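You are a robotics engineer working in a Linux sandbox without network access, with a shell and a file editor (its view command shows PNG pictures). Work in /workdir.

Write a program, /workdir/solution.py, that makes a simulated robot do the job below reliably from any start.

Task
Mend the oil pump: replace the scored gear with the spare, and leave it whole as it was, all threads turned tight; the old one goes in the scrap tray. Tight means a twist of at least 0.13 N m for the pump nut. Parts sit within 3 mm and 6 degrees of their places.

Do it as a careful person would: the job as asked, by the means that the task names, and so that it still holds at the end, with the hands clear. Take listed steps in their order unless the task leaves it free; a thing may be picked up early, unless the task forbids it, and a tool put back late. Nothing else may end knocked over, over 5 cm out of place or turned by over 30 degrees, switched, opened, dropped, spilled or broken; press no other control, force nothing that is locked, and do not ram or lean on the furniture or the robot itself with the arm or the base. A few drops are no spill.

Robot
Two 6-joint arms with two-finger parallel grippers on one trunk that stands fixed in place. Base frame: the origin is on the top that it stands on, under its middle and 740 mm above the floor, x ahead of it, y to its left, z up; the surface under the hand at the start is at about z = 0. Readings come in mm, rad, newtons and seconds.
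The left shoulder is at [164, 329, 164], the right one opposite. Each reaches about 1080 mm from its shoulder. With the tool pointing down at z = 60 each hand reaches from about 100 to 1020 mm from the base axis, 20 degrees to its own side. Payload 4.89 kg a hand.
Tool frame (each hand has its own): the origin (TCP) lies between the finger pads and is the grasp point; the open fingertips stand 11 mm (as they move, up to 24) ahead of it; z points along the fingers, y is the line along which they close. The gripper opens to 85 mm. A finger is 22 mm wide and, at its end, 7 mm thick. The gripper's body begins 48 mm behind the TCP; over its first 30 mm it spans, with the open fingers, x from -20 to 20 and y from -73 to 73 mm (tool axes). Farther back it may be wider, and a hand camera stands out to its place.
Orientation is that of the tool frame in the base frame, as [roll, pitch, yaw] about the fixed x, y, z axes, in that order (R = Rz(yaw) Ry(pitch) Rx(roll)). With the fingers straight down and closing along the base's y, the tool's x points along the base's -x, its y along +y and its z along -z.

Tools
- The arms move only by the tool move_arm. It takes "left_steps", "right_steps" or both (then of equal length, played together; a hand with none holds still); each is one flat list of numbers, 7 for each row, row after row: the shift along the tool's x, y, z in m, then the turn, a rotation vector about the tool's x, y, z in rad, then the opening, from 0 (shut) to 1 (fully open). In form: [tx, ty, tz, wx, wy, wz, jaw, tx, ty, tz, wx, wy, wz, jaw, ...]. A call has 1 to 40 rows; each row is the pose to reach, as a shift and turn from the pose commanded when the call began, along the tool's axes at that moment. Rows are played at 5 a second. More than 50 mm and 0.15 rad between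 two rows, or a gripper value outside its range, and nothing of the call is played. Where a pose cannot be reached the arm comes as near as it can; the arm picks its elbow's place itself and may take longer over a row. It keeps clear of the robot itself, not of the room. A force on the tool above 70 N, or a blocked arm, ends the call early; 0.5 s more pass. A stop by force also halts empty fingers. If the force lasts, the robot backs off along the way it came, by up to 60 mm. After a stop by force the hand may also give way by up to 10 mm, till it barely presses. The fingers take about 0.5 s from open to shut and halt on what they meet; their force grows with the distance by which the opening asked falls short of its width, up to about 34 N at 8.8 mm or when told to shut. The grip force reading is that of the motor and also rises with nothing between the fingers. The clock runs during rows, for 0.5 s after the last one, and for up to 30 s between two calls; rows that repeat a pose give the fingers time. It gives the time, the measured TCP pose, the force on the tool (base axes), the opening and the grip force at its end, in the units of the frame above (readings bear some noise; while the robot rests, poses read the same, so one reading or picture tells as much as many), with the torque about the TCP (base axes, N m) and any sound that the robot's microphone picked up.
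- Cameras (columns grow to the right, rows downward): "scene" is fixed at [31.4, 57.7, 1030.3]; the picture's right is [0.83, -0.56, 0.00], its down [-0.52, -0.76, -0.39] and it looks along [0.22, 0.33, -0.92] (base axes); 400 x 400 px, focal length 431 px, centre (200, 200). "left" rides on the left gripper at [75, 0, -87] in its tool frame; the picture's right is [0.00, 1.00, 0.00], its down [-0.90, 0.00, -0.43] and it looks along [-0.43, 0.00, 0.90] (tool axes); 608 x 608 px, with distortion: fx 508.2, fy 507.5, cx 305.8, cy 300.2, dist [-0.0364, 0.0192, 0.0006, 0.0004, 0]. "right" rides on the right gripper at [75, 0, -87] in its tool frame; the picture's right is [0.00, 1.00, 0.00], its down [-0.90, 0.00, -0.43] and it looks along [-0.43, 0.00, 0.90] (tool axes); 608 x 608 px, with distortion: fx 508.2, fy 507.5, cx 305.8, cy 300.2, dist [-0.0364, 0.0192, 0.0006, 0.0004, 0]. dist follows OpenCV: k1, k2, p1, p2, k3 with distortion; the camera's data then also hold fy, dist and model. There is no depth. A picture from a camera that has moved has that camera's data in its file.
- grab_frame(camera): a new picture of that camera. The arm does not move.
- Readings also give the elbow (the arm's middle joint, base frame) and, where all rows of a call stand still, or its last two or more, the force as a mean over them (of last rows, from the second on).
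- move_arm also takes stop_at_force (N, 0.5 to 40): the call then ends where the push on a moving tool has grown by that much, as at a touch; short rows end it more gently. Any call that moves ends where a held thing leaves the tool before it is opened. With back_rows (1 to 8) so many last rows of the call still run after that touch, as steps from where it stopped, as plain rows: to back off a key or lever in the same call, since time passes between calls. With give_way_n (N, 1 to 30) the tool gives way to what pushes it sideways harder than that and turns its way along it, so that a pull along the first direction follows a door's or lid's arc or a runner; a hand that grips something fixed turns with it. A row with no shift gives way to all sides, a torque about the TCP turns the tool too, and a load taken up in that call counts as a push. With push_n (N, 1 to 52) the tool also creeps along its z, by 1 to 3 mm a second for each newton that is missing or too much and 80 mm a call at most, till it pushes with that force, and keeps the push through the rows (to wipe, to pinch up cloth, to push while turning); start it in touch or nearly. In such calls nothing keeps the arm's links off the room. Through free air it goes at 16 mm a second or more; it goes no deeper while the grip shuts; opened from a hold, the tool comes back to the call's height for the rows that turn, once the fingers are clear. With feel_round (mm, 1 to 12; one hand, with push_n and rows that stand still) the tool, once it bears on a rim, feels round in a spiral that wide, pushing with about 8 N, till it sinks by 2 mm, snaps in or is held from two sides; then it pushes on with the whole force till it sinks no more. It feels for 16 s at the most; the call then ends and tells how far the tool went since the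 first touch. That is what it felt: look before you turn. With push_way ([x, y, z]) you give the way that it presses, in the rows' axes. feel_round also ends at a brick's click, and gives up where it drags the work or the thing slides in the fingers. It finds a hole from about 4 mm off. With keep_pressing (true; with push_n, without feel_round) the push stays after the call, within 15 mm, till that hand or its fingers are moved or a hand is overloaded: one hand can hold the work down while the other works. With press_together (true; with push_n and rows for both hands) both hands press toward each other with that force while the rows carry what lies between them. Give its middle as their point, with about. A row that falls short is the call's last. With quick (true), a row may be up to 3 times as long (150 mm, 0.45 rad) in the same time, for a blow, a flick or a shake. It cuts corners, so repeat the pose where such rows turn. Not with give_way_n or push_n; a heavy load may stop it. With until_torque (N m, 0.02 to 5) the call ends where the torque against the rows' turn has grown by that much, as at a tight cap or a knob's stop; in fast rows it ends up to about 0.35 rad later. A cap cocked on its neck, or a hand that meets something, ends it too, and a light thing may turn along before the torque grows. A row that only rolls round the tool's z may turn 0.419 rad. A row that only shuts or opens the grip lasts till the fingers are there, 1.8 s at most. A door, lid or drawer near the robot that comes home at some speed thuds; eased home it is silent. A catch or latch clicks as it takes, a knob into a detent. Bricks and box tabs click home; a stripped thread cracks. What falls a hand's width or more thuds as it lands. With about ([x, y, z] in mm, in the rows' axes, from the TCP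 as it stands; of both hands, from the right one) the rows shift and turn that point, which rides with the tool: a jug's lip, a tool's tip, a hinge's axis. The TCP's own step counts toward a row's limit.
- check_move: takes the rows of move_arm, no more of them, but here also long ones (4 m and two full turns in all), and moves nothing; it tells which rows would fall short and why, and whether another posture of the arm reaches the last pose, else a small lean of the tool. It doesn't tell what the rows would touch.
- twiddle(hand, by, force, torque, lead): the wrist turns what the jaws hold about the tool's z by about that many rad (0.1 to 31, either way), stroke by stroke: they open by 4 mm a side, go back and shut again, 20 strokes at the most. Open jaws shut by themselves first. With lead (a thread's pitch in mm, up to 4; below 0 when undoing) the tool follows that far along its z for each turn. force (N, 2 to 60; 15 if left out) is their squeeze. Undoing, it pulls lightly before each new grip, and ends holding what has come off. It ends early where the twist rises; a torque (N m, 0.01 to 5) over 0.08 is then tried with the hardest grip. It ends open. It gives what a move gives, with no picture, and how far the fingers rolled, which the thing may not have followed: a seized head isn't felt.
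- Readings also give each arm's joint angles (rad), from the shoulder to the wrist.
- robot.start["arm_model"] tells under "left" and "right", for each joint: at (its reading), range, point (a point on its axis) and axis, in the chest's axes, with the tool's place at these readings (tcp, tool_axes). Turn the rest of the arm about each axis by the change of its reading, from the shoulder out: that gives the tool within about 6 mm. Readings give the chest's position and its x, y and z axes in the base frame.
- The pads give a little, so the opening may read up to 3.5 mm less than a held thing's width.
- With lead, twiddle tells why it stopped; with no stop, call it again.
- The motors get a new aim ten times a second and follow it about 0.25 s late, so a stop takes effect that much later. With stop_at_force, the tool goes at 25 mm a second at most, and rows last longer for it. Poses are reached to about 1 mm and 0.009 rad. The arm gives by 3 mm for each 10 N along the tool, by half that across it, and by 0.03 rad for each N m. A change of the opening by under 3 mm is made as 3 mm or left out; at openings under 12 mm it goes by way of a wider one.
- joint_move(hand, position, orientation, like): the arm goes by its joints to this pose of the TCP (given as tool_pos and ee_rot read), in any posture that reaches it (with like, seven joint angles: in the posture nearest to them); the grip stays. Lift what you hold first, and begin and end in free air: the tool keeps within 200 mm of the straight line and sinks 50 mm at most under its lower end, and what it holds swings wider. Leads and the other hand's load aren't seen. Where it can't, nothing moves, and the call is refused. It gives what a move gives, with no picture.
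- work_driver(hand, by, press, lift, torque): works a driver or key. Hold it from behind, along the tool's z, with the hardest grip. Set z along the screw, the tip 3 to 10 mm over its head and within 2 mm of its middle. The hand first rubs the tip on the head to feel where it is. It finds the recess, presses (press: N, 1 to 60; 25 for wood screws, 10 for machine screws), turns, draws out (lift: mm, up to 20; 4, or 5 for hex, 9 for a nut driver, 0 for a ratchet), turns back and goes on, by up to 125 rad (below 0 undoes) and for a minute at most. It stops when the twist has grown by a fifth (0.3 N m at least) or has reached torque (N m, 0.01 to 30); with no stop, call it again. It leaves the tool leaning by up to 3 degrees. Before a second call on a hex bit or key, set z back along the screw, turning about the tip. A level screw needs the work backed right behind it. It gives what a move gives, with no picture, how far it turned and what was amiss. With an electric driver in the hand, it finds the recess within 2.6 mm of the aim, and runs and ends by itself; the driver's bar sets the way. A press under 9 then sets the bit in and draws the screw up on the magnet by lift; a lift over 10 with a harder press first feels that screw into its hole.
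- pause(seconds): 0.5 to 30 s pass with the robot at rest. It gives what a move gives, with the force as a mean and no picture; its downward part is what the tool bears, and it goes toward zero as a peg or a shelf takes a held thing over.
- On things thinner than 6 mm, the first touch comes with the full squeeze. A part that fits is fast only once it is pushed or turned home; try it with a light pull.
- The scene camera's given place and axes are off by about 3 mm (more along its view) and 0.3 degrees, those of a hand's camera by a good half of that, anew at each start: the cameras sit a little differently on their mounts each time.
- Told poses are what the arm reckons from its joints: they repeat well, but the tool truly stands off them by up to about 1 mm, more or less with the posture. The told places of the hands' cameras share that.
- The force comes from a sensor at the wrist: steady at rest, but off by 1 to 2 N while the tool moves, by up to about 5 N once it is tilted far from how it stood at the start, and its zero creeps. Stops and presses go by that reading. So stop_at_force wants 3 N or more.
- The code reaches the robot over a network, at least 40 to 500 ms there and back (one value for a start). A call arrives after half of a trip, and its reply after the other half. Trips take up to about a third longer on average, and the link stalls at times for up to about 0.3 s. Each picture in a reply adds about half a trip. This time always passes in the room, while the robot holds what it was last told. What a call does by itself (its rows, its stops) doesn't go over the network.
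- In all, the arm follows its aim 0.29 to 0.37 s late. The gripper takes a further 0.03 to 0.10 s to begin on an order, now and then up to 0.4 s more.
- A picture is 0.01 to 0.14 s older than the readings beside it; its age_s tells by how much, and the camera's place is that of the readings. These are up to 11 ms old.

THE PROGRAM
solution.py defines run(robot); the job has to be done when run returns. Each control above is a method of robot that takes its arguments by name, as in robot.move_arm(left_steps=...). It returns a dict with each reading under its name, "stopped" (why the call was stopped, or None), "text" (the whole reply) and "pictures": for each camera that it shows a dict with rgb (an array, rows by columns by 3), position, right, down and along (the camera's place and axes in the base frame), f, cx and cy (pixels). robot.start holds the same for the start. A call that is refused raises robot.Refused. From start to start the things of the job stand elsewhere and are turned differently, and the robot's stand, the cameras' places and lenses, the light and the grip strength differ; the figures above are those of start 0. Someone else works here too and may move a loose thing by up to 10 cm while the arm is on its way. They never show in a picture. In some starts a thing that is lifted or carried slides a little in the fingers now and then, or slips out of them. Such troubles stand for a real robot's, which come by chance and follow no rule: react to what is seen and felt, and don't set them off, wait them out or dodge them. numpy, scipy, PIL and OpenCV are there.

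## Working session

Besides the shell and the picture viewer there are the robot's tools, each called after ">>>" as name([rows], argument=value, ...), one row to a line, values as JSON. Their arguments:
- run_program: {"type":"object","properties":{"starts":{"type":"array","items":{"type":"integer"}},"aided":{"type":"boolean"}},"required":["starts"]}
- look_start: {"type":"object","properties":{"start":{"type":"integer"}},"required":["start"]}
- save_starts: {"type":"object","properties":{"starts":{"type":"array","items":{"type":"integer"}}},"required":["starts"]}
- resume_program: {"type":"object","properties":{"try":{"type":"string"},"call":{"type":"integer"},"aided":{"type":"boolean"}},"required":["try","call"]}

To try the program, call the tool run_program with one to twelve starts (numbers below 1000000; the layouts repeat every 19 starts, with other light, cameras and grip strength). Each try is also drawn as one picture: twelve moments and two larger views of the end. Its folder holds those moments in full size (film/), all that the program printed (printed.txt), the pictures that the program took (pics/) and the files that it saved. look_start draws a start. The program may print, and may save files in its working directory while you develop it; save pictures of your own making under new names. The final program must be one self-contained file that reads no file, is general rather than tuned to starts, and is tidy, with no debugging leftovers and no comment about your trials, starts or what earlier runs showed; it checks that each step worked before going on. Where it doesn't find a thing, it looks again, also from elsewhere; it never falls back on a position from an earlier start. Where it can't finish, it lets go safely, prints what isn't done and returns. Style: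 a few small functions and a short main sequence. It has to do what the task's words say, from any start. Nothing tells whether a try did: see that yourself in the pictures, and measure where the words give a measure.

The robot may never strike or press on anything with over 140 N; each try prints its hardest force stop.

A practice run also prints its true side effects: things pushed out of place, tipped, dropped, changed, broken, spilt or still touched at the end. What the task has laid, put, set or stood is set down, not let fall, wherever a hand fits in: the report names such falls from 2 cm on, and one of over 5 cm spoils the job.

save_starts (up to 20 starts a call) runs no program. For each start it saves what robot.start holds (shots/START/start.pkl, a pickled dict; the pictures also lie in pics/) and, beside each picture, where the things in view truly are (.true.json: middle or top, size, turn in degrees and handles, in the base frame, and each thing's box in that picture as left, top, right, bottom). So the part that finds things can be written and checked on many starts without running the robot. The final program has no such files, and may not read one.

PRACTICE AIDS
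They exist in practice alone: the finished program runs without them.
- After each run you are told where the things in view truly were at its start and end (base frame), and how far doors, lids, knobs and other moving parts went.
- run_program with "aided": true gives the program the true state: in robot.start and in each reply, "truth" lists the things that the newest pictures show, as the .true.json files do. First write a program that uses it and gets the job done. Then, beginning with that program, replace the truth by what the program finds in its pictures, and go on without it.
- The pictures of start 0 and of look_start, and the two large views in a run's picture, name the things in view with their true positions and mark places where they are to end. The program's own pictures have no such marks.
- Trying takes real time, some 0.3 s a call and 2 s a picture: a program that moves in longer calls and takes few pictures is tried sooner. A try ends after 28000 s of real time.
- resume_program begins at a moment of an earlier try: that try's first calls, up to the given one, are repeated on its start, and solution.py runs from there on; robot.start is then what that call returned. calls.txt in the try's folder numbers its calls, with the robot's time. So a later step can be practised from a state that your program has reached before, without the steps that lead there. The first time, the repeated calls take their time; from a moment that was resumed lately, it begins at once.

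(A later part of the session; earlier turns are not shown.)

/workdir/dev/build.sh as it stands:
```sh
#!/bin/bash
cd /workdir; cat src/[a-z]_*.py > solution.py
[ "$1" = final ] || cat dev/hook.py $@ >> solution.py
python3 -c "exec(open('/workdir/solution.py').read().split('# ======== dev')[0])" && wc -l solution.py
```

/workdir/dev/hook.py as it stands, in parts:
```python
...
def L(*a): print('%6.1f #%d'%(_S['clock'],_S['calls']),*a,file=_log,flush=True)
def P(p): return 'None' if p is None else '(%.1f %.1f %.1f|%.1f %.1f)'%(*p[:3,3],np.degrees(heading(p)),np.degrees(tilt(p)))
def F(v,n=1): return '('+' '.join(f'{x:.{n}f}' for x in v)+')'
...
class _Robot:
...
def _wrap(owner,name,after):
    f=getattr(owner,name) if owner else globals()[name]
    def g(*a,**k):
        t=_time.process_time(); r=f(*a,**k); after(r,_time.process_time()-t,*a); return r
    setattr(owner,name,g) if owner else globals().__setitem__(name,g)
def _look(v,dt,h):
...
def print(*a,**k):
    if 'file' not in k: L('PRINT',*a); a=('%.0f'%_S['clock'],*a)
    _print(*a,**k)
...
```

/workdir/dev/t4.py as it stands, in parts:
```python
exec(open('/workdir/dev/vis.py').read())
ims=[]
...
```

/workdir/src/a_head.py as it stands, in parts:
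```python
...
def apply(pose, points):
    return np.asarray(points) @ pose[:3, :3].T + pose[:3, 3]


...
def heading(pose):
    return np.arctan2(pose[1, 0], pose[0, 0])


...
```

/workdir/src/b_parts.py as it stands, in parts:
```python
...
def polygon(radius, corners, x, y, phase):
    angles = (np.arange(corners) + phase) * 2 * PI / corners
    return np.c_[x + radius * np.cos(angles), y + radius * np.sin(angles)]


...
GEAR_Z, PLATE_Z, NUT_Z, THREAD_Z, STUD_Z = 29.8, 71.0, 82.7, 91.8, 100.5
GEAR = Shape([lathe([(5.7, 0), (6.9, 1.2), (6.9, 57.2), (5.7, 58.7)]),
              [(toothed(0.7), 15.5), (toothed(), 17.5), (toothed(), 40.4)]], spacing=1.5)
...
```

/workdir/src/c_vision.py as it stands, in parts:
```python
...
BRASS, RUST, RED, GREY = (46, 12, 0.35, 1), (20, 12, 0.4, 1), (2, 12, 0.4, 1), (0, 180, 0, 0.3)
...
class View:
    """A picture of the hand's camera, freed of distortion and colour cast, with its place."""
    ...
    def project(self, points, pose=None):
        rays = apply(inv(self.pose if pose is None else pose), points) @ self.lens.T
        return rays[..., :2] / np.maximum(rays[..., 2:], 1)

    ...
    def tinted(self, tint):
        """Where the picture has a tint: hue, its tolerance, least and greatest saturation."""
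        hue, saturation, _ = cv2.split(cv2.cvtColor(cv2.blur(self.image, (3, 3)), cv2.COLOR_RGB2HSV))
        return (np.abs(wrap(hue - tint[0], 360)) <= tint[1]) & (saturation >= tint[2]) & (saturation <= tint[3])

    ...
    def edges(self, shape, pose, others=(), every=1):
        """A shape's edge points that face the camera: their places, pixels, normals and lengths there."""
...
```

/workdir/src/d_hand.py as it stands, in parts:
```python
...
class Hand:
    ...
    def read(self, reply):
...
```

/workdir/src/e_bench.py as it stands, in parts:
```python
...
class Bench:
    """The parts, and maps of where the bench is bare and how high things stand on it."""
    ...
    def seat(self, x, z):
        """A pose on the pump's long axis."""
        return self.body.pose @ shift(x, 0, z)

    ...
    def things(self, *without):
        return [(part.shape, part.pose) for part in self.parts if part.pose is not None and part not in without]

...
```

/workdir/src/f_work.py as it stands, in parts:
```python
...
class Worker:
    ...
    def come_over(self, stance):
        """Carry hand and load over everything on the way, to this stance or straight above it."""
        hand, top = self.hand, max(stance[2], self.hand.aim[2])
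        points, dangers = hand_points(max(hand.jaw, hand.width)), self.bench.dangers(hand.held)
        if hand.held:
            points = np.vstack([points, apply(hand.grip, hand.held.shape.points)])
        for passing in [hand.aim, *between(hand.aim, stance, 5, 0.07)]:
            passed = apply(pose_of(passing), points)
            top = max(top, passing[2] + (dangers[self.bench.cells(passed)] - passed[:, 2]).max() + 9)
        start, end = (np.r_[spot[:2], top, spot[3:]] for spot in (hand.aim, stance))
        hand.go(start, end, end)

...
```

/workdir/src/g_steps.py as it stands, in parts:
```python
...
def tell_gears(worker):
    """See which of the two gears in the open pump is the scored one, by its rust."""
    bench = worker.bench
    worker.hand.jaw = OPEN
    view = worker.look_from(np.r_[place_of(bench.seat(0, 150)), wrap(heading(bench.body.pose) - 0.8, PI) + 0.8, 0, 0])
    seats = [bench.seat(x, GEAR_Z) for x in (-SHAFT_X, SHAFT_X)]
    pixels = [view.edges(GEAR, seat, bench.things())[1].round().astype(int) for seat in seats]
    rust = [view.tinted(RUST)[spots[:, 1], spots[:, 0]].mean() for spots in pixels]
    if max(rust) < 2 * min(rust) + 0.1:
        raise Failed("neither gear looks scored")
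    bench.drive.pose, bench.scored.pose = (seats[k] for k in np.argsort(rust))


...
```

```bash
cd /workdir; grep -v "^ *[0-9.]* #[0-9]*        move\|settle" runs/015_start2/log.txt | cut -c1-200 | head -90; grep "out of reach," runs/015_start*/log.txt | cut -c1-330 | head -30
```

```text
   8.6 #1 STEP g
  13.3 #5     look v001
  15.6 #7 PRINT Trouble: the arm did not get there: out of reach
  21.4 #13     look v002
  23.6 #15 PRINT Trouble: the arm did not get there: out of reach
  29.3 #21     look v003
  29.3 #22       check right hand would fall short: row 2 (row 2: joint 3 at its end (1 is at the shoulder); short by 5.0 mm and 0.0 rad; another posture of the arm reaches the last pose)
  33.8 #26     look v004
  43.4 #29     look v005
  46.0 #31     look v006
  48.7 #33     look v007
  51.4 #35     look v008
  51.4 #35 PUMP (350.3 55.8 -0.0|89.9 0.0) (0.1 -2.9 -0.9)
  51.4 #35 STEP set_aside first nut
  54.5 #37       check right hand would fall short: row 6 (row 6: joint 6 at its end (1 is at the shoulder); short by 18.0 mm and 2.286 rad; another posture of the arm reaches the last pose)
  59.5 #40     look v009
  61.6 #42     look v010
  61.6 #42   INSPECT first nut True (350.7 -4.1 82.8|89.8 0.2) T pump nut (350 -5 90) yaw -90.0 tilt 0 d=(0.6 0.9 0.3) cpu 0.6
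  64.2 #45     look v011
  70.5 #48   PICK first nut (350.5 -4.4 82.8|89.4 0.2) T pump nut (350 -5 90) yaw -90.0 tilt 0 d=(0.5 0.6 0.3) w 17.2
 195.2 #112   PUT (246.0 -6.0 0.0|29.9 0.0) short 0.4
 197.9 #114 STEP set_aside second nut
 204.5 #118     look v012
 209.9 #122     look v013
 211.9 #124     look v014
 211.9 #124   INSPECT second nut True (350.7 115.7 82.6|89.7 0.3) T pump nut (350 115 90) yaw -90.0 tilt 0 d=(0.7 0.7 0.1) cpu 0.5
 215.0 #127     look v015
 221.3 #130   PICK second nut (350.7 115.7 82.6|89.3 0.3) T pump nut (350 115 90) yaw -90.0 tilt 0 d=(0.7 0.6 0.1) w 17.2
 344.6 #194   PUT (246.0 66.0 0.0|119.9 0.0) short 0.0
 347.3 #196 STEP set_aside end plate
 355.9 #200     look v016
 360.9 #204     look v017
 363.0 #206     look v018
 363.0 #206   INSPECT end plate True (350.5 55.6 70.5|90.1 0.7) T pump end plate (350 55 81) yaw -90.0 tilt 0 d=(0.4 0.4 0.4) cpu 0.7
 368.9 #210     look v019
 375.4 #213   PICK end plate (350.7 55.7 70.8|89.9 0.6) T pump end plate (350 55 81) yaw -90.0 tilt 0 d=(0.7 0.6 0.7) w 56.1
 385.6 #217   PUT (162.0 30.0 0.0|89.9 0.0) short 0.2
 388.2 #219 STEP tell_gears
 390.7 #221     look v020
 390.7 #221 STEP scrap
 397.6 #225     look v021
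 399.9 #227 PRINT Trouble: the arm did not get there: out of reach
 405.7 #233     look v022
 408.0 #235 PRINT Trouble: the arm did not get there: out of reach
 413.7 #241     look v023
 416.2 #243 PRINT Trouble: the arm did not get there: out of reach
 422.0 #249     look v024
 424.3 #251 PRINT Trouble: the arm did not get there: out of reach
 430.1 #257     look v025
 430.1 #258       check right hand would fall short: row 2 (row 2: joint 3 at its end (1 is at the shoulder); short by 5.0 mm and 0.0 rad; another posture of the arm reaches the last pose)
 434.4 #262     look v026
 434.4 #262   CAND scrap tray (395.2 212.6 0.0|-5.6 0.0) (382.3 101.0 -0.0|0.0 0.0) cpu 0.9
 440.5 #266     look v027
 442.5 #268     look v028
 442.5 #268   INSPECT scrap tray True (397.8 212.6 -1.0|-5.4 0.4) T scrap tray (397 212 13) yaw -95.0 tilt 0 d=(0.9 0.5 -1.0) cpu 0.5
 447.3 #272     look v029
 449.4 #274     look v030
 449.4 #274   INSPECT scored gear True (350.4 38.6 30.1|107.6 0.2) T scored gear (350 38 59) yaw -72.0 tilt 0 d=(0.4 0.7 0.5) cpu 0.7
 452.9 #277     look v031
 459.2 #280   PICK scored gear (350.6 38.4 30.2|107.5 0.2) T scored gear (350 38 59) yaw -72.0 tilt 0 d=(0.6 0.5 0.6) w 13.9
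 469.0 #284   PUT (397.8 212.6 2.6|84.6 0.0) short 1.9
 473.7 #289     look v032
 475.8 #291     look v033
 475.8 #291   INSPECT scrap tray True (397.6 212.5 -0.2|-5.3 0.8) T scrap tray (397 212 13) yaw -95.0 tilt 0 d=(0.7 0.3 -0.2) cpu 0.5
 480.0 #295     look v034
 482.1 #297     look v035
 482.1 #297   INSPECT scored gear True (397.6 213.4 3.7|85.0 0.4) T scored gear (397 213 33) yaw -95.0 tilt 0 d=(0.5 0.6 0.1) cpu 0.7
 482.1 #297 STEP fit_spare
 485.9 #299     look v036
 493.2 #303     look v037
 495.8 #305 PRINT Trouble: the arm did not get there: out of reach
 504.2 #310     look v038
 511.4 #314     look v039
 513.8 #316 PRINT Trouble: the arm did not get there: out of reach
 522.2 #321     look v040
 529.4 #325     look v041
 531.8 #327 PRINT Trouble: the arm did not get there: out of reach
 540.3 #332     look v042
 547.6 #336     look v043
 550.0 #338 PRINT Trouble: the arm did not get there: out of reach
 558.4 #343     look v044
 565.7 #347     look v045
 568.2 #349 PRINT Trouble: the arm did not get there: out of reach
 576.6 #354     look v046
 583.8 #358     look v047
 586.1 #360 PRINT Trouble: the arm did not get there: out of reach
 589.9 #363 PRINT Not done: fit the spare gear; put the end plate back; tighten the first nut; tighten the second nut
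runs/015_start2/log.txt:  15.6 #7        move 6  (342.9 225.7 418.6) y0.05 w 85.1 F (0.1 0.0 1.5) Tz 0.02  right hand out of reach, approached as far as the arm can: row 4 (row 4: joint 3 at its end (1 is at the shoulder); short by 12.0 mm and 0.0 rad)
runs/015_start2/log.txt:  23.6 #15        move 6  (343.2 225.3 420.0) y0.04 w 85.1 F (-0.1 -0.1 2.2) Tz -0.01  right hand out of reach, approached as far as the arm can: row 4 (row 4: joint 3 at its end (1 is at the shoulder); short by 12.0 mm and 0.0 rad)
runs/015_start2/log.txt: 399.9 #227        move 6  (342.9 225.5 418.9) y0.05 w 85.1 F (0.6 0.0 2.2) Tz 0.0  right hand out of reach, approached as far as the arm can: row 4 (row 4: joint 3 at its end (1 is at the shoulder); short by 12.0 mm and 0.0 rad)
runs/015_start2/log.txt: 408.0 #235        move 6  (342.5 225.7 419.3) y0.04 w 85.1 F (0.0 -0.7 1.4) Tz -0.04  right hand out of reach, approached as far as the arm can: row 4 (row 4: joint 3 at its end (1 is at the shoulder); short by 12.0 mm and 0.0 rad)
runs/015_start2/log.txt: 416.2 #243        move 6  (343.0 225.6 419.3) y0.05 w 85.1 F (0.0 -0.2 2.0) Tz -0.02  right hand out of reach, approached as far as the arm can: row 4 (row 4: joint 3 at its end (1 is at the shoulder); short by 12.0 mm and 0.0 rad)
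runs/015_start2/log.txt: 424.3 #251        move 6  (341.9 225.3 418.7) y0.05 w 85.1 F (-0.1 0.2 0.9) Tz 0.02  right hand out of reach, approached as far as the arm can: row 4 (row 4: joint 3 at its end (1 is at the shoulder); short by 13.0 mm and 0.0 rad)
runs/015_start2/log.txt: 495.8 #305        move 6  (342.8 225.5 418.9) y0.05 w 85.1 F (-0.4 0.1 1.9) Tz 0.04  right hand out of reach, approached as far as the arm can: row 4 (row 4: joint 3 at its end (1 is at the shoulder); short by 12.0 mm and 0.0 rad)
runs/015_start2/log.txt: 513.8 #316        move 6  (342.3 225.6 418.7) y0.05 w 84.8 F (0.3 -0.5 1.8) Tz -0.02  right hand out of reach, approached as far as the arm can: row 4 (row 4: joint 3 at its end (1 is at the shoulder); short by 12.0 mm and 0.0 rad)
runs/015_start2/log.txt: 531.8 #327        move 6  (342.3 226.0 419.5) y0.05 w 85.1 F (0.4 0.2 1.5) Tz 0.05  right hand out of reach, approached as far as the arm can: row 4 (row 4: joint 3 at its end (1 is at the shoulder); short by 12.0 mm and 0.0 rad)
runs/015_start2/log.txt: 550.0 #338        move 6  (343.1 225.5 419.4) y0.05 w 84.8 F (0.1 -0.4 1.6) Tz -0.01  right hand out of reach, approached as far as the arm can: row 4 (row 4: joint 3 at its end (1 is at the shoulder); short by 12.0 mm and 0.0 rad)
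runs/015_start2/log.txt: 568.2 #349        move 6  (342.3 225.5 419.0) y0.05 w 84.8 F (0.6 0.3 1.6) Tz 0.05  right hand out of reach, approached as far as the arm can: row 4 (row 4: joint 3 at its end (1 is at the shoulder); short by 12.0 mm and 0.0 rad)
runs/015_start2/log.txt: 586.1 #360        move 6  (342.8 225.5 419.7) y0.05 w 84.8 F (0.0 0.0 1.5) Tz 0.0  right hand out of reach, approached as far as the arm can: row 4 (row 4: joint 3 at its end (1 is at the shoulder); short by 12.0 mm and 0.0 rad)
runs/015_start9/log.txt:  15.2 #7        move 6  (342.8 225.6 419.1) y0.05 w 85.1 F (-1.4 0.1 0.2) Tz 0.02  right hand out of reach, approached as far as the arm can: row 4 (row 4: joint 3 at its end (1 is at the shoulder); short by 12.0 mm and 0.0 rad)
runs/015_start9/log.txt:  23.2 #15        move 6  (342.3 225.1 419.1) y0.05 w 85.1 F (-1.5 0.2 0.1) Tz 0.0  right hand out of reach, approached as far as the arm can: row 4 (row 4: joint 3 at its end (1 is at the shoulder); short by 13.0 mm and 0.0 rad)
runs/015_start9/log.txt: 411.9 #235        move 6  (342.0 225.6 418.8) y0.05 w 85.1 F (-2.0 0.3 0.7) Tz 0.01  right hand out of reach, approached as far as the arm can: row 4 (row 4: joint 3 at its end (1 is at the shoulder); short by 12.0 mm and 0.0 rad)
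runs/015_start9/log.txt: 479.3 #289        move 6  (342.1 226.2 419.0) y0.05 w 85.1 F (-1.2 0.3 0.5) Tz 0.02  right hand out of reach, approached as far as the arm can: row 4 (row 4: joint 3 at its end (1 is at the shoulder); short by 12.0 mm and 0.0 rad)
runs/015_start9/log.txt: 497.1 #300        move 6  (342.0 225.6 417.8) y0.05 w 85.1 F (-1.6 0.5 0.6) Tz 0.01  right hand out of reach, approached as far as the arm can: row 4 (row 4: joint 3 at its end (1 is at the shoulder); short by 12.0 mm and 0.0 rad)
runs/015_start9/log.txt: 514.8 #311        move 6  (342.8 225.4 418.5) y0.05 w 85.1 F (-1.9 0.5 0.6) Tz 0.02  right hand out of reach, approached as far as the arm can: row 4 (row 4: joint 3 at its end (1 is at the shoulder); short by 12.0 mm and 0.0 rad)
runs/015_start9/log.txt: 532.6 #322        move 6  (342.8 225.3 420.1) y0.05 w 85.1 F (-1.4 0.6 0.2) Tz 0.02  right hand out of reach, approached as far as the arm can: row 4 (row 4: joint 3 at its end (1 is at the shoulder); short by 12.0 mm and 0.0 rad)
runs/015_start9/log.txt: 550.3 #333        move 6  (341.7 225.7 418.7) y0.05 w 85.1 F (-1.0 0.2 0.8) Tz 0.0  right hand out of reach, approached as far as the arm can: row 4 (row 4: joint 3 at its end (1 is at the shoulder); short by 12.0 mm and 0.0 rad)
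runs/015_start9/log.txt: 568.5 #344        move 6  (342.2 224.9 418.6) y0.05 w 85.1 F (-1.6 0.3 1.1) Tz 0.0  right hand out of reach, approached as far as the arm can: row 4 (row 4: joint 3 at its end (1 is at the shoulder); short by 13.0 mm and 0.0 rad)
```

```bash
cd /workdir && python3 - <<'E'
s=open('src/f_work.py').read()
s=s.replace('''        hand, top = self.hand, max(stance[2], self.hand.aim[2])
''','''        hand, top = self.hand, 0
''').replace("np.r_[spot[:2], top, spot[3:]] for spot in","np.r_[spot[:2], max(spot[2], top), spot[3:]] for spot in")
open('src/f_work.py','w').write(s)
E
cat > dev/vis.py <<'E'
import pickle,sys,time,glob
for f_ in sorted(glob.glob('/workdir/src/[a-z]_*.py')): exec(open(f_).read())
def load(f):
    d=pickle.load(open(f+'.pkl','rb')); p=d['pic']; p['rgb']=cv2.imread(f+'.png')[...,::-1].copy()
    v=View(p,d['tool'],d['width'],d['mount'],d['white']); v.d=d; return v
def bench_of(v):
    b=Bench()
    for q in b.parts: q.pose=v.d['poses'].get(q.name)
    return b
def overlay(view,things,box=None,sc=3,others=(),pad=12):
    im=np.clip(view.image*1.2,0,255).astype(np.uint8); im[view.open==0,2]=110
    pts=np.vstack([view.edges(sh,po,[*things,*others])[1] for sh,po in things]) if things else np.zeros((0,2))
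    if box is None: lo=np.maximum(pts.min(0)-pad,0).astype(int); hi=np.minimum(pts.max(0)+pad,607).astype(int)
    else: lo,hi=np.array(box[:2]),np.array(box[2:])
    im=cv2.resize(im[lo[1]:hi[1],lo[0]:hi[0]],None,fx=sc,fy=sc,interpolation=cv2.INTER_CUBIC)
    for u in (pts-lo+0.5)*sc-0.5: cv2.circle(im,(int(round(u[0])),int(round(u[1]))),1,(255,0,0),-1)
    return im
def sheet(ims,f='/tmp/m.png',cols=2):
    w=max(i.shape[1] for i in ims);h=max(i.shape[0] for i in ims); W=np.zeros((h*((len(ims)+cols-1)//cols),w*cols,3),np.uint8)
    for k,i in enumerate(ims): W[k//cols*h:k//cols*h+i.shape[0],k%cols*w:k%cols*w+i.shape[1]]=i
    cv2.imwrite(f,W[...,::-1])
def P(p): return '(%.1f %.1f %.1f|%.1f %.1f)'%(*p[:3,3],np.degrees(heading(p)),np.degrees(np.arccos(np.clip(p[2,2],-1,1))))
E
grep -A8 "STEP tell" runs/015_start9/log.txt | cut -c1-150
cat > dev/t5.py <<'E'
exec(open('/workdir/dev/vis.py').read())
ims=[]
for f in sys.argv[1:]:
    v=load(f); b=bench_of(v)
    seats=[b.seat(x,GEAR_Z) for x in (-16,16)]
    hsv=cv2.cvtColor(cv2.blur(v.image,(3,3)),cv2.COLOR_RGB2HSV)
    for s in seats:
        px=v.edges(GEAR,s,b.things())[1].round().astype(int); print(f,len(px),v.tinted(RUST)[px[:,1],px[:,0]].mean(),np.percentile(hsv[px[:,1],px[:,0]],[25,50,75],axis=0).T.round(2).tolist())
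    ims.append(overlay(v,[(GEAR,s) for s in seats],None,2,b.things(),60))
sheet(ims,cols=3)
E
python3 dev/t5.py runs/015_start9/v020 runs/015_start9/v021 runs/015_start2/v020
```

```text
 394.5 #222 STEP tell_gears
 397.4 #223        move 10  (299.7 106.2 150.5) y1.57 w 85.1 F (-0.4 0.1 0.7) Tz -0.01 
 397.4 #224     look v021
 397.4 #224 PRINT Trouble: neither gear looks scored
 399.0 #225        move 2  (299.7 106.1 150.4) y1.57 w 85.1 F (-0.4 0.4 0.1) Tz -0.02 
 400.1 #226        move 1  (299.7 106.3 170.2) y1.57 w 85.1 F (-0.4 0.2 -0.3) Tz -0.01 
 401.6 #227        move 3  (300.8 106.2 170.1) y1.57 w 85.1 F (-0.3 0.2 -0.2) Tz -0.01 
 402.8 #228        move 2  (300.9 106.1 149.9) y1.57 w 85.1 F (-0.3 0.3 1.1) Tz 0.0 
 402.8 #229     look v022/workdir/dev/t5.py:8: RuntimeWarning: Mean of empty slice.
  px=v.edges(GEAR,s,b.things())[1].round().astype(int); print(f,len(px),v.tinted(RUST)[px[:,1],px[:,0]].mean(),np.percentile(hsv[px[:,1],px[:,0]],[25,50,75],axis=0).T.round(2).tolist())
numpy/_core/_methods.py:144: RuntimeWarning: invalid value encountered in scalar divide
  ret = ret.dtype.type(ret / rcount)
Traceback (most recent call last):
  File "/workdir/dev/t5.py", line 8, in <module>
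    px=v.edges(GEAR,s,b.things())[1].round().astype(int); print(f,len(px),v.tinted(RUST)[px[:,1],px[:,0]].mean(),np.percentile(hsv[px[:,1],px[:,0]],[25,50,75],axis=0).T.round(2).tolist())
                                                                                                                 ~~~~~~~~~~~~~^^^^^^^^^^^^^^^^^^^^^^^^^^^^^^^^^^^^^^^^
IndexError: index -1 is out of bounds for axis 0 with size 0
```

View /tmp/m.png

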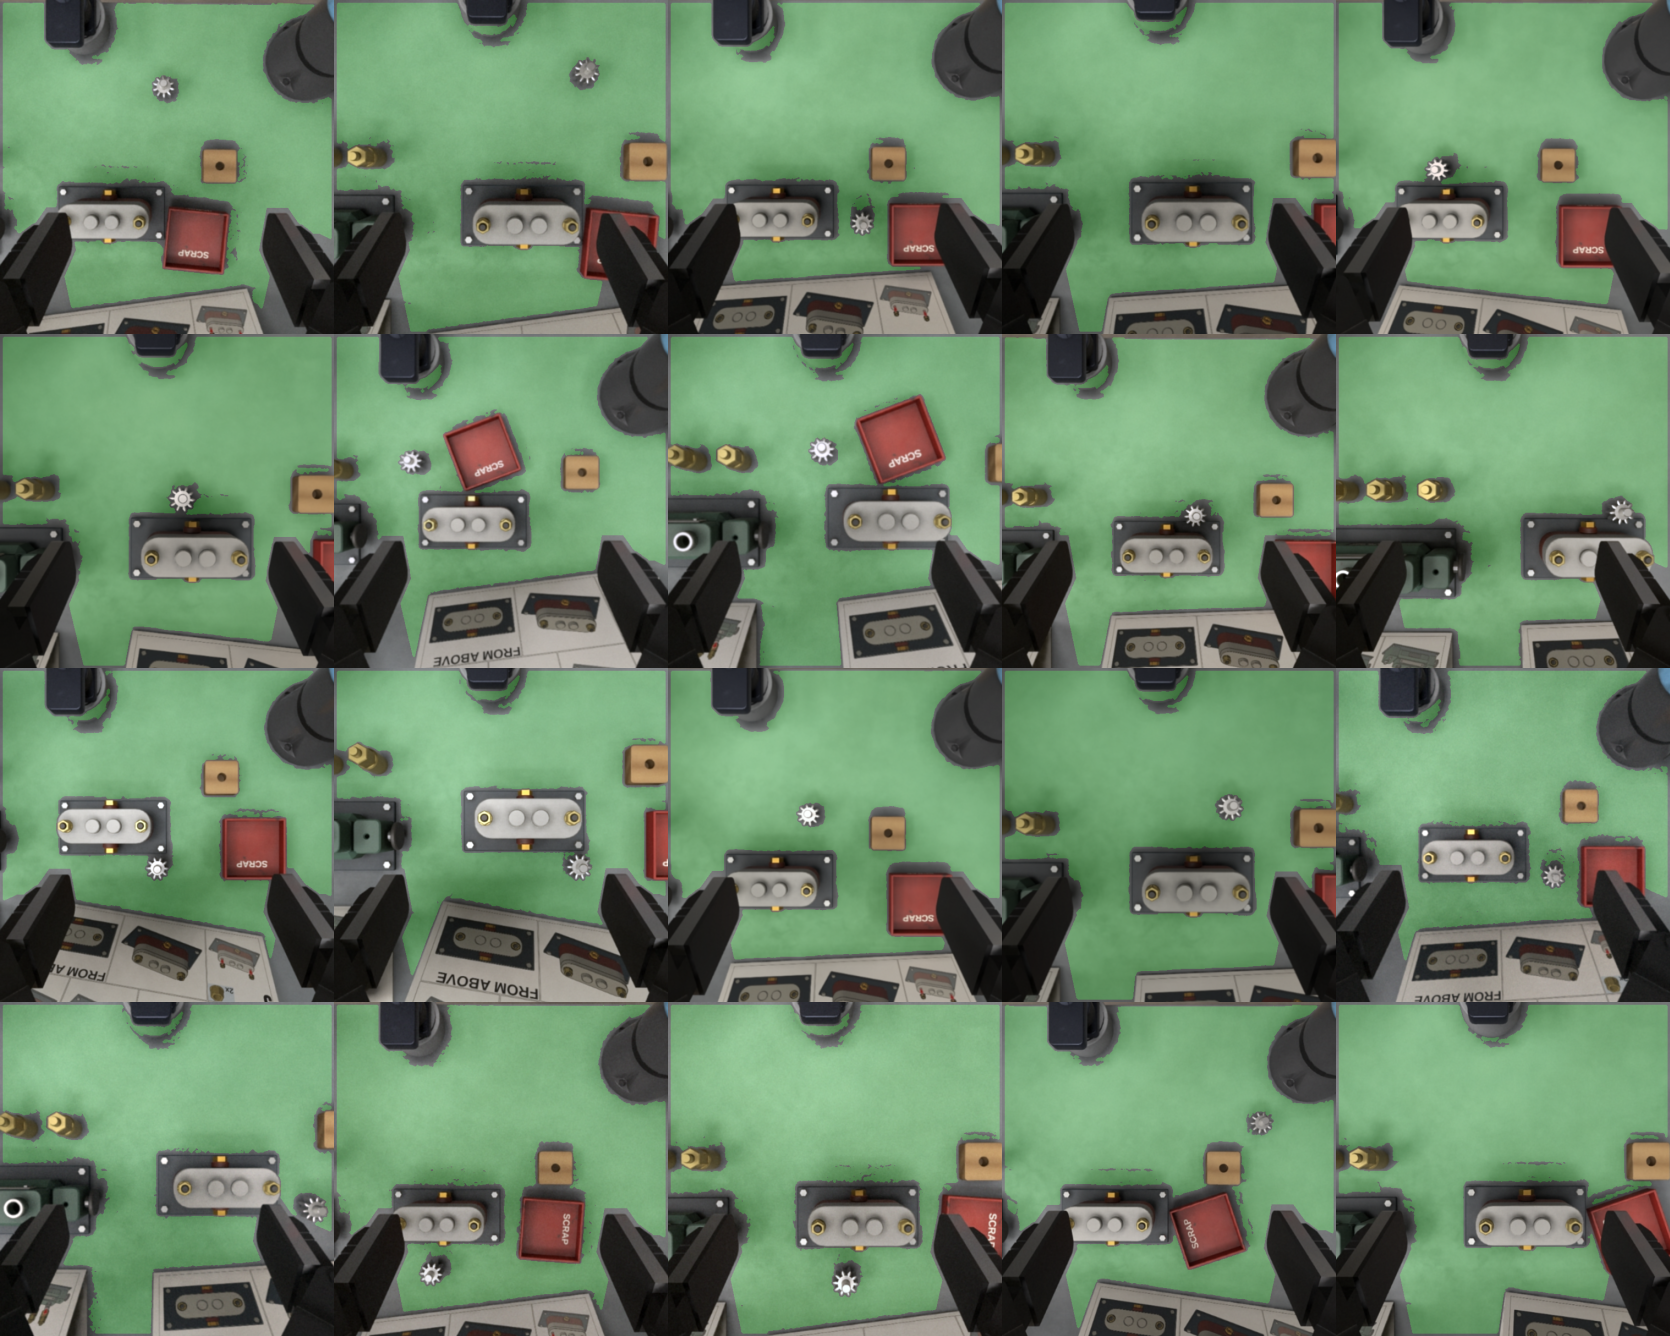

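```bash
cd /workdir && python3 dev/t5.py runs/015_start9/v021 runs/015_start9/v022 runs/015_start2/v020
```

```text
runs/015_start9/v021 459 0.690631808278867 [[19.27, 20.79, 22.6], [0.36, 0.54, 0.65], [21.11, 45.64, 79.47]]
runs/015_start9/v021 462 0.30735930735930733 [[21.78, 30.58, 38.61], [0.1, 0.14, 0.61], [29.83, 40.5, 55.15]]
runs/015_start9/v022 450 0.7155555555555555 [[19.18, 20.48, 22.3], [0.37, 0.55, 0.65], [19.13, 42.43, 76.01]]
runs/015_start9/v022 460 0.30217391304347824 [[21.68, 30.93, 38.57], [0.11, 0.15, 0.61], [26.94, 37.35, 52.43]]
runs/015_start2/v020 446 0.726457399103139 [[19.27, 20.82, 22.28], [0.38, 0.56, 0.65], [18.5, 45.09, 80.64]]
runs/015_start2/v020 462 0.2987012987012987 [[21.51, 28.95, 37.29], [0.11, 0.16, 0.62], [27.06, 41.79, 56.64]]
```

View /tmp/m.png

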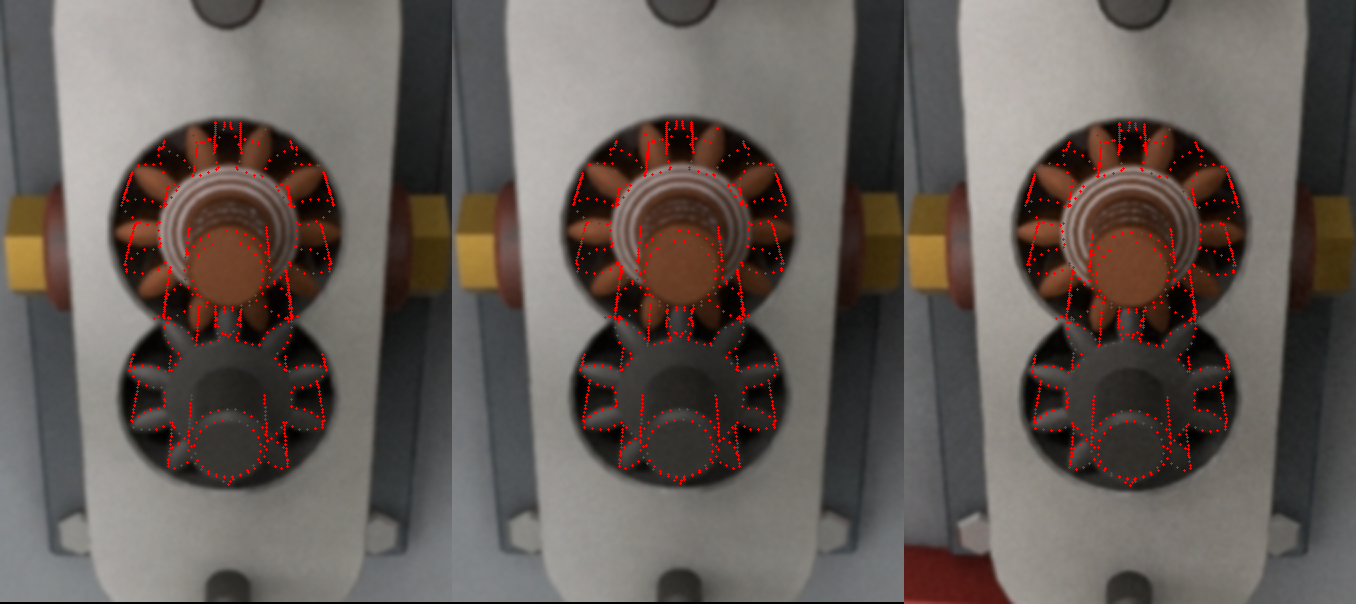

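```bash
cd /workdir && python3 - <<'E'
s=open('src/g_steps.py').read()
s=s.replace('''    pixels = [view.edges(GEAR, seat, bench.things())[1].round().astype(int) for seat in seats]
''','''    shaft_end = np.c_[polygon(3.5, 16, 0, 0, 0), np.full(16, GEAR.height)]
    pixels = [view.project(apply(seat, shaft_end)).round().astype(int) for seat in seats]
''').replace("if max(rust) < 2 * min(rust) + 0.1:","if np.ptp(rust) < 0.4:")
open('src/g_steps.py','w').write(s)
s=open('dev/hook.py').read()
s=s.replace("    setattr(owner,name,g) if","    g.__name__=name\n    setattr(owner,name,g) if")
open('dev/hook.py','w').write(s)
E
dev/build.sh
```

```text
1127 solution.py
```

>>> run_program(starts=[0,1,2,3,4,5], aided=true)

```text
start 0: the program ran to its end; ended at 943 s after 554 calls; force stops 0; side effects: none; picture: runs/016_start0/film.png
truly, at the start (base frame, mm): pump end plate middle [300.0, 105.0, 81.0], turned -90.0 degrees; pump nut middle [300.0, 165.0, 90.0], turned -90.0 degrees; pump nut middle [300.0, 45.0, 90.0], turned -90.0 degrees; scrap tray top [340.0, 365.0, 4.0], turned -90.0 degrees; leaflet middle [571.0, 225.0, 133.0], turned -86.0 degrees; scrap tray middle [340.0, 365.0, 13.0], turned -90.0 degrees
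truly, at the end (base frame, mm): drive gear middle [300.0, 122.0, 52.0], turned -90.0 degrees; spare middle [300.0, 86.0, 78.0], turned 154.0 degrees; pump end plate middle [114.0, 126.0, 11.0], turned -90.0 degrees; pump nut middle [198.0, 150.0, 8.0], turned -59.0 degrees; pump nut middle [198.0, 43.0, 8.0], turned -151.0 degrees; scored gear middle [339.0, 366.0, 33.0], turned -90.0 degrees; scrap tray top [340.0, 365.0, 4.0], turned -90.0 degrees; leaflet middle [571.0, 225.0, 133.0], turned -86.0 degrees; gear block middle [210.0, 305.0, 12.0], turned -90.0 degrees; scrap tray middle [340.0, 365.0, 13.0], turned -90.0 degrees
499 Trouble: the spare gear is nowhere to be seen
540 Trouble: the spare gear has fallen over
656 Trouble: the spare gear is nowhere to be seen
733 Trouble: row 2 steps farther than a row can; nothing moved
847 Trouble: the spare gear is nowhere to be seen
936 Trouble: the spare gear is nowhere to be seen
943 Not done: fit the spare gear; put the end plate back; tighten the first nut; tighten the second nut

start 1: the program ran to its end; ended at 527 s after 350 calls; force stops 0; side effects: none; picture: runs/016_start1/film.png
truly, at the start (base frame, mm): spare middle [245.0, 124.0, 29.0], turned 112.0 degrees; pump end plate middle [350.0, 55.0, 81.0], turned -90.0 degrees; scrap tray top [390.0, 315.0, 4.0], turned -90.0 degrees; leaflet middle [603.0, 126.0, 133.0], turned -85.0 degrees; scrap tray middle [390.0, 315.0, 13.0], turned -90.0 degrees; leaflet middle [589.0, -375.0, 133.0], turned -90.0 degrees; starter motor middle [949.0, -111.0, 182.0], turned -100.0 degrees; outlet holder middle [255.0, -190.0, 40.0], turned -90.0 degrees
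truly, at the end (base frame, mm): drive gear middle [350.0, 71.0, 52.0], turned -90.0 degrees; spare middle [210.0, 58.0, 19.0], turned 1.0 degrees; pump end plate middle [162.0, 43.0, 11.0], turned -89.0 degrees; pump nut middle [212.0, 19.0, 8.0], turned 72.0 degrees; pump nut middle [246.0, -6.0, 8.0], turned -152.0 degrees; scored gear middle [390.0, 316.0, 33.0], turned -90.0 degrees; scrap tray top [390.0, 315.0, 4.0], turned -90.0 degrees; gear block middle [260.0, 255.0, 12.0], turned -90.0 degrees; scrap tray middle [390.0, 315.0, 13.0], turned -90.0 degrees
324 Trouble: the end plate slipped out of the fingers
442 Trouble: the spare gear slipped out of the fingers
484 Trouble: the spare gear has fallen over
494 Trouble: the spare gear has fallen over
504 Trouble: the spare gear has fallen over
513 Trouble: the spare gear has fallen over
522 Trouble: the spare gear has fallen over
527 Not done: fit the spare gear; put the end plate back; tighten the first nut; tighten the second nut

start 2: the program ran to its end; ended at 954 s after 548 calls; force stops 0; side effects: none; picture: runs/016_start2/film.png
truly, at the start (base frame, mm): spare middle [120.0, 152.0, 29.0], turned 74.0 degrees; pump end plate middle [350.0, 55.0, 81.0], turned -90.0 degrees; pump nut middle [350.0, 115.0, 90.0], turned -90.0 degrees; pump nut middle [350.0, -5.0, 90.0], turned -90.0 degrees; scrap tray top [397.0, 212.0, 4.0], turned -95.0 degrees; leaflet middle [616.0, 116.0, 133.0], turned -82.0 degrees; leaflet middle [589.0, -375.0, 133.0], turned -90.0 degrees; shop rag middle [958.0, 379.0, 154.0], its own corners [[955.0, 274.0, 143.0], [944.0, 377.0, 141.0], [985.0, 495.0, 141.0], [922.0, 369.0, 141.0]], 42% lying open; starter motor middle [949.0, -111.0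, 182.0], turned -100.0 degrees
truly, at the end (base frame, mm): drive gear middle [350.0, 72.0, 52.0], turned -90.0 degrees; spare middle [350.0, 36.0, 78.0], turned 100.0 degrees; pump end plate middle [163.0, 29.0, 11.0], turned -90.0 degrees; pump nut middle [246.0, 114.0, 8.0], turned -90.0 degrees; pump nut middle [246.0, -6.0, 8.0], turned -151.0 degrees; scored gear middle [396.0, 211.0, 33.0], turned -88.0 degrees; scrap tray top [397.0, 212.0, 4.0], turned -95.0 degrees; scrap tray middle [397.0, 212.0, 13.0], turned -95.0 degrees; gear block middle [260.0, 255.0, 12.0], turned -90.0 degrees; leaflet middle [616.0, 116.0, 133.0], turned -82.0 degrees; outlet holder middle [255.0, -190.0, 40.0], turned -90.0 degrees
508 Trouble: the spare gear does not go into its seat
622 Trouble: the spare gear is nowhere to be seen
713 Trouble: the spare gear is nowhere to be seen
808 Trouble: the spare gear is nowhere to be seen
836 Trouble: the hand has no room there
947 Trouble: the spare gear is nowhere to be seen
954 Not done: fit the spare gear; put the end plate back; tighten the first nut; tighten the second nut

start 3: the program ran to its end; ended at 905 s after 561 calls; force stops 0; side effects: none; picture: runs/016_start3/film.png
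truly, at the start (base frame, mm): spare middle [365.0, 206.0, 29.0], turned 144.0 degrees; pump end plate middle [350.0, 55.0, 81.0], turned -90.0 degrees; pump nut middle [350.0, 115.0, 90.0], turned -90.0 degrees; pump nut middle [350.0, -5.0, 90.0], turned -90.0 degrees; scrap tray top [390.0, 315.0, 4.0], turned -90.0 degrees; scrap tray middle [390.0, 315.0, 13.0], turned -90.0 degrees; leaflet middle [574.0, 135.0, 133.0], turned -86.0 degrees; outlet holder middle [255.0, -190.0, 40.0], turned -90.0 degrees; gear block middle [260.0, 255.0, 12.0], turned -90.0 degrees; outlet holder middle [255.0, -265.0, 40.0], turned -90.0 degrees
truly, at the end (base frame, mm): drive gear middle [350.0, 72.0, 52.0], turned -91.0 degrees; spare middle [350.0, 36.0, 77.0], turned -173.0 degrees; pump end plate middle [162.0, 54.0, 11.0], turned -90.0 degrees; pump nut middle [247.0, 114.0, 8.0], turned -90.0 degrees; pump nut middle [245.0, -6.0, 8.0], turned -150.0 degrees; scored gear middle [393.0, 316.0, 33.0], turned -90.0 degrees; scrap tray top [390.0, 315.0, 4.0], turned -90.0 degrees; leaflet middle [574.0, 135.0, 133.0], turned -86.0 degrees; gear block middle [260.0, 255.0, 12.0], turned -90.0 degrees; scrap tray middle [390.0, 315.0, 13.0], turned -90.0 degrees
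455 Trouble: the hand has no room there
559 Trouble: the spare gear is nowhere to be seen
644 Trouble: the spare gear is nowhere to be seen
728 Trouble: the spare gear is nowhere to be seen
816 Trouble: the spare gear is nowhere to be seen
898 Trouble: the spare gear is nowhere to be seen
905 Not done: fit the spare gear; put the end plate back; tighten the first nut; tighten the second nut

start 4: the program ran to its end; ended at 485 s after 328 calls; force stops 5, the hardest at 107 N; side effects: none; picture: runs/016_start4/film.png
truly, at the start (base frame, mm): spare middle [155.0, 32.0, 29.0], turned 165.0 degrees; pump end plate middle [300.0, 105.0, 81.0], turned -90.0 degrees; pump nut middle [300.0, 165.0, 90.0], turned -90.0 degrees; pump nut middle [300.0, 45.0, 90.0], turned -90.0 degrees; scrap tray top [340.0, 365.0, 4.0], turned -90.0 degrees; leaflet middle [563.0, 161.0, 133.0], turned -92.0 degrees; scrap tray middle [340.0, 365.0, 13.0], turned -90.0 degrees
truly, at the end (base frame, mm): drive gear middle [300.0, 121.0, 52.0], turned -90.0 degrees; spare middle [103.0, 47.0, 19.0], turned -65.0 degrees; pump end plate middle [190.0, 27.0, 13.0], turned -108.0 degrees; pump nut middle [227.0, 203.0, 8.0], turned -69.0 degrees; pump nut middle [178.0, 69.0, 8.0], turned 175.0 degrees; scored gear middle [300.0, 88.0, 59.0], turned -72.0 degrees; scrap tray top [340.0, 365.0, 4.0], turned -90.0 degrees; leaflet middle [563.0, 161.0, 133.0], turned -92.0 degrees; gear block middle [210.0, 305.0, 12.0], turned -90.0 degrees; outlet holder middle [205.0, -140.0, 40.0], turned -90.0 degrees; scrap tray middle [340.0, 365.0, 13.0], turned -90.0 degrees; outlet holder middle [205.0, -215.0, 40.0], turned -90.0 degrees
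301 Trouble: the second nut slipped out of the fingers
360 Trouble: the end plate slipped out of the fingers
382 Trouble: the arm did not get there: stopped in row 3 (right hand): the force on the tool passed its limit at 84 N (the readings are from after the stop); the commanded pose is now the measured one
406 Trouble: the arm did not get there: stopped in row 3 (right hand): the force on the tool passed its limit at 79 N (the readings are from after the stop); the commanded pose is now the measured one
431 Trouble: the arm did not get there: stopped in row 3 (right hand): the force on the tool passed its limit at 84 N (the readings are from after the stop); the commanded pose is now the measured one
455 Trouble: the arm did not get there: stopped in row 3 (right hand): the force on the tool passed its limit at 107 N (the readings are from after the stop); the commanded pose is now the measured one
480 Trouble: the arm did not get there: stopped in row 3 (right hand): the force on the tool passed its limit at 81 N (the readings are from after the stop); the commanded pose is now the measured one
485 Not done: take off the end plate; tell which gear is scored; put the scored gear in the scrap tray; fit the spare gear; put the end plate back; tighten the first nut; tighten the second nut

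start 5: the program ran to its end; ended at 845 s after 520 calls; force stops 0; side effects: none; picture: runs/016_start5/film.png
truly, at the start (base frame, mm): spare middle [353.0, 226.0, 29.0], turned 123.0 degrees; pump end plate middle [250.0, 105.0, 81.0], turned -90.0 degrees; pump nut middle [250.0, 165.0, 90.0], turned -90.0 degrees; pump nut middle [250.0, 45.0, 90.0], turned -90.0 degrees; leaflet middle [525.0, 211.0, 133.0], turned -97.0 degrees; scrap tray middle [290.0, 365.0, 13.0], turned -90.0 degrees; shop rag middle [858.0, 429.0, 154.0], its own corners [[855.0, 324.0, 143.0], [844.0, 427.0, 141.0], [885.0, 545.0, 141.0], [822.0, 419.0, 141.0]], 42% lying open; outlet holder middle [155.0, -140.0, 40.0], turned -90.0 degrees
truly, at the end (base frame, mm): drive gear middle [250.0, 122.0, 52.0], turned -89.0 degrees; spare middle [249.0, 87.0, 76.0], turned 146.0 degrees; pump end plate middle [55.0, 162.0, 11.0], turned -90.0 degrees; pump nut middle [139.0, 162.0, 8.0], turned -91.0 degrees; pump nut middle [151.0, 79.0, 8.0], turned -1.0 degrees; scored gear middle [291.0, 366.0, 33.0], turned -90.0 degrees; scrap tray top [290.0, 365.0, 4.0], turned -90.0 degrees; leaflet middle [525.0, 211.0, 133.0], turned -97.0 degrees; outlet holder middle [155.0, -140.0, 40.0], turned -90.0 degrees; gear block middle [160.0, 305.0, 12.0], turned -90.0 degrees; outlet holder middle [155.0, -215.0, 40.0], turned -90.0 degrees; scrap tray middle [290.0, 365.0, 13.0], turned -90.0 degrees
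437 Trouble: the hand has no room there
548 Trouble: the spare gear is nowhere to be seen
640 Trouble: the spare gear is nowhere to be seen
727 Trouble: the spare gear is nowhere to be seen
814 Trouble: the spare gear is nowhere to be seen
840 Trouble: the hand has no room there
845 Not done: fit the spare gear; put the end plate back; tighten the first nut; tighten the second nut
```

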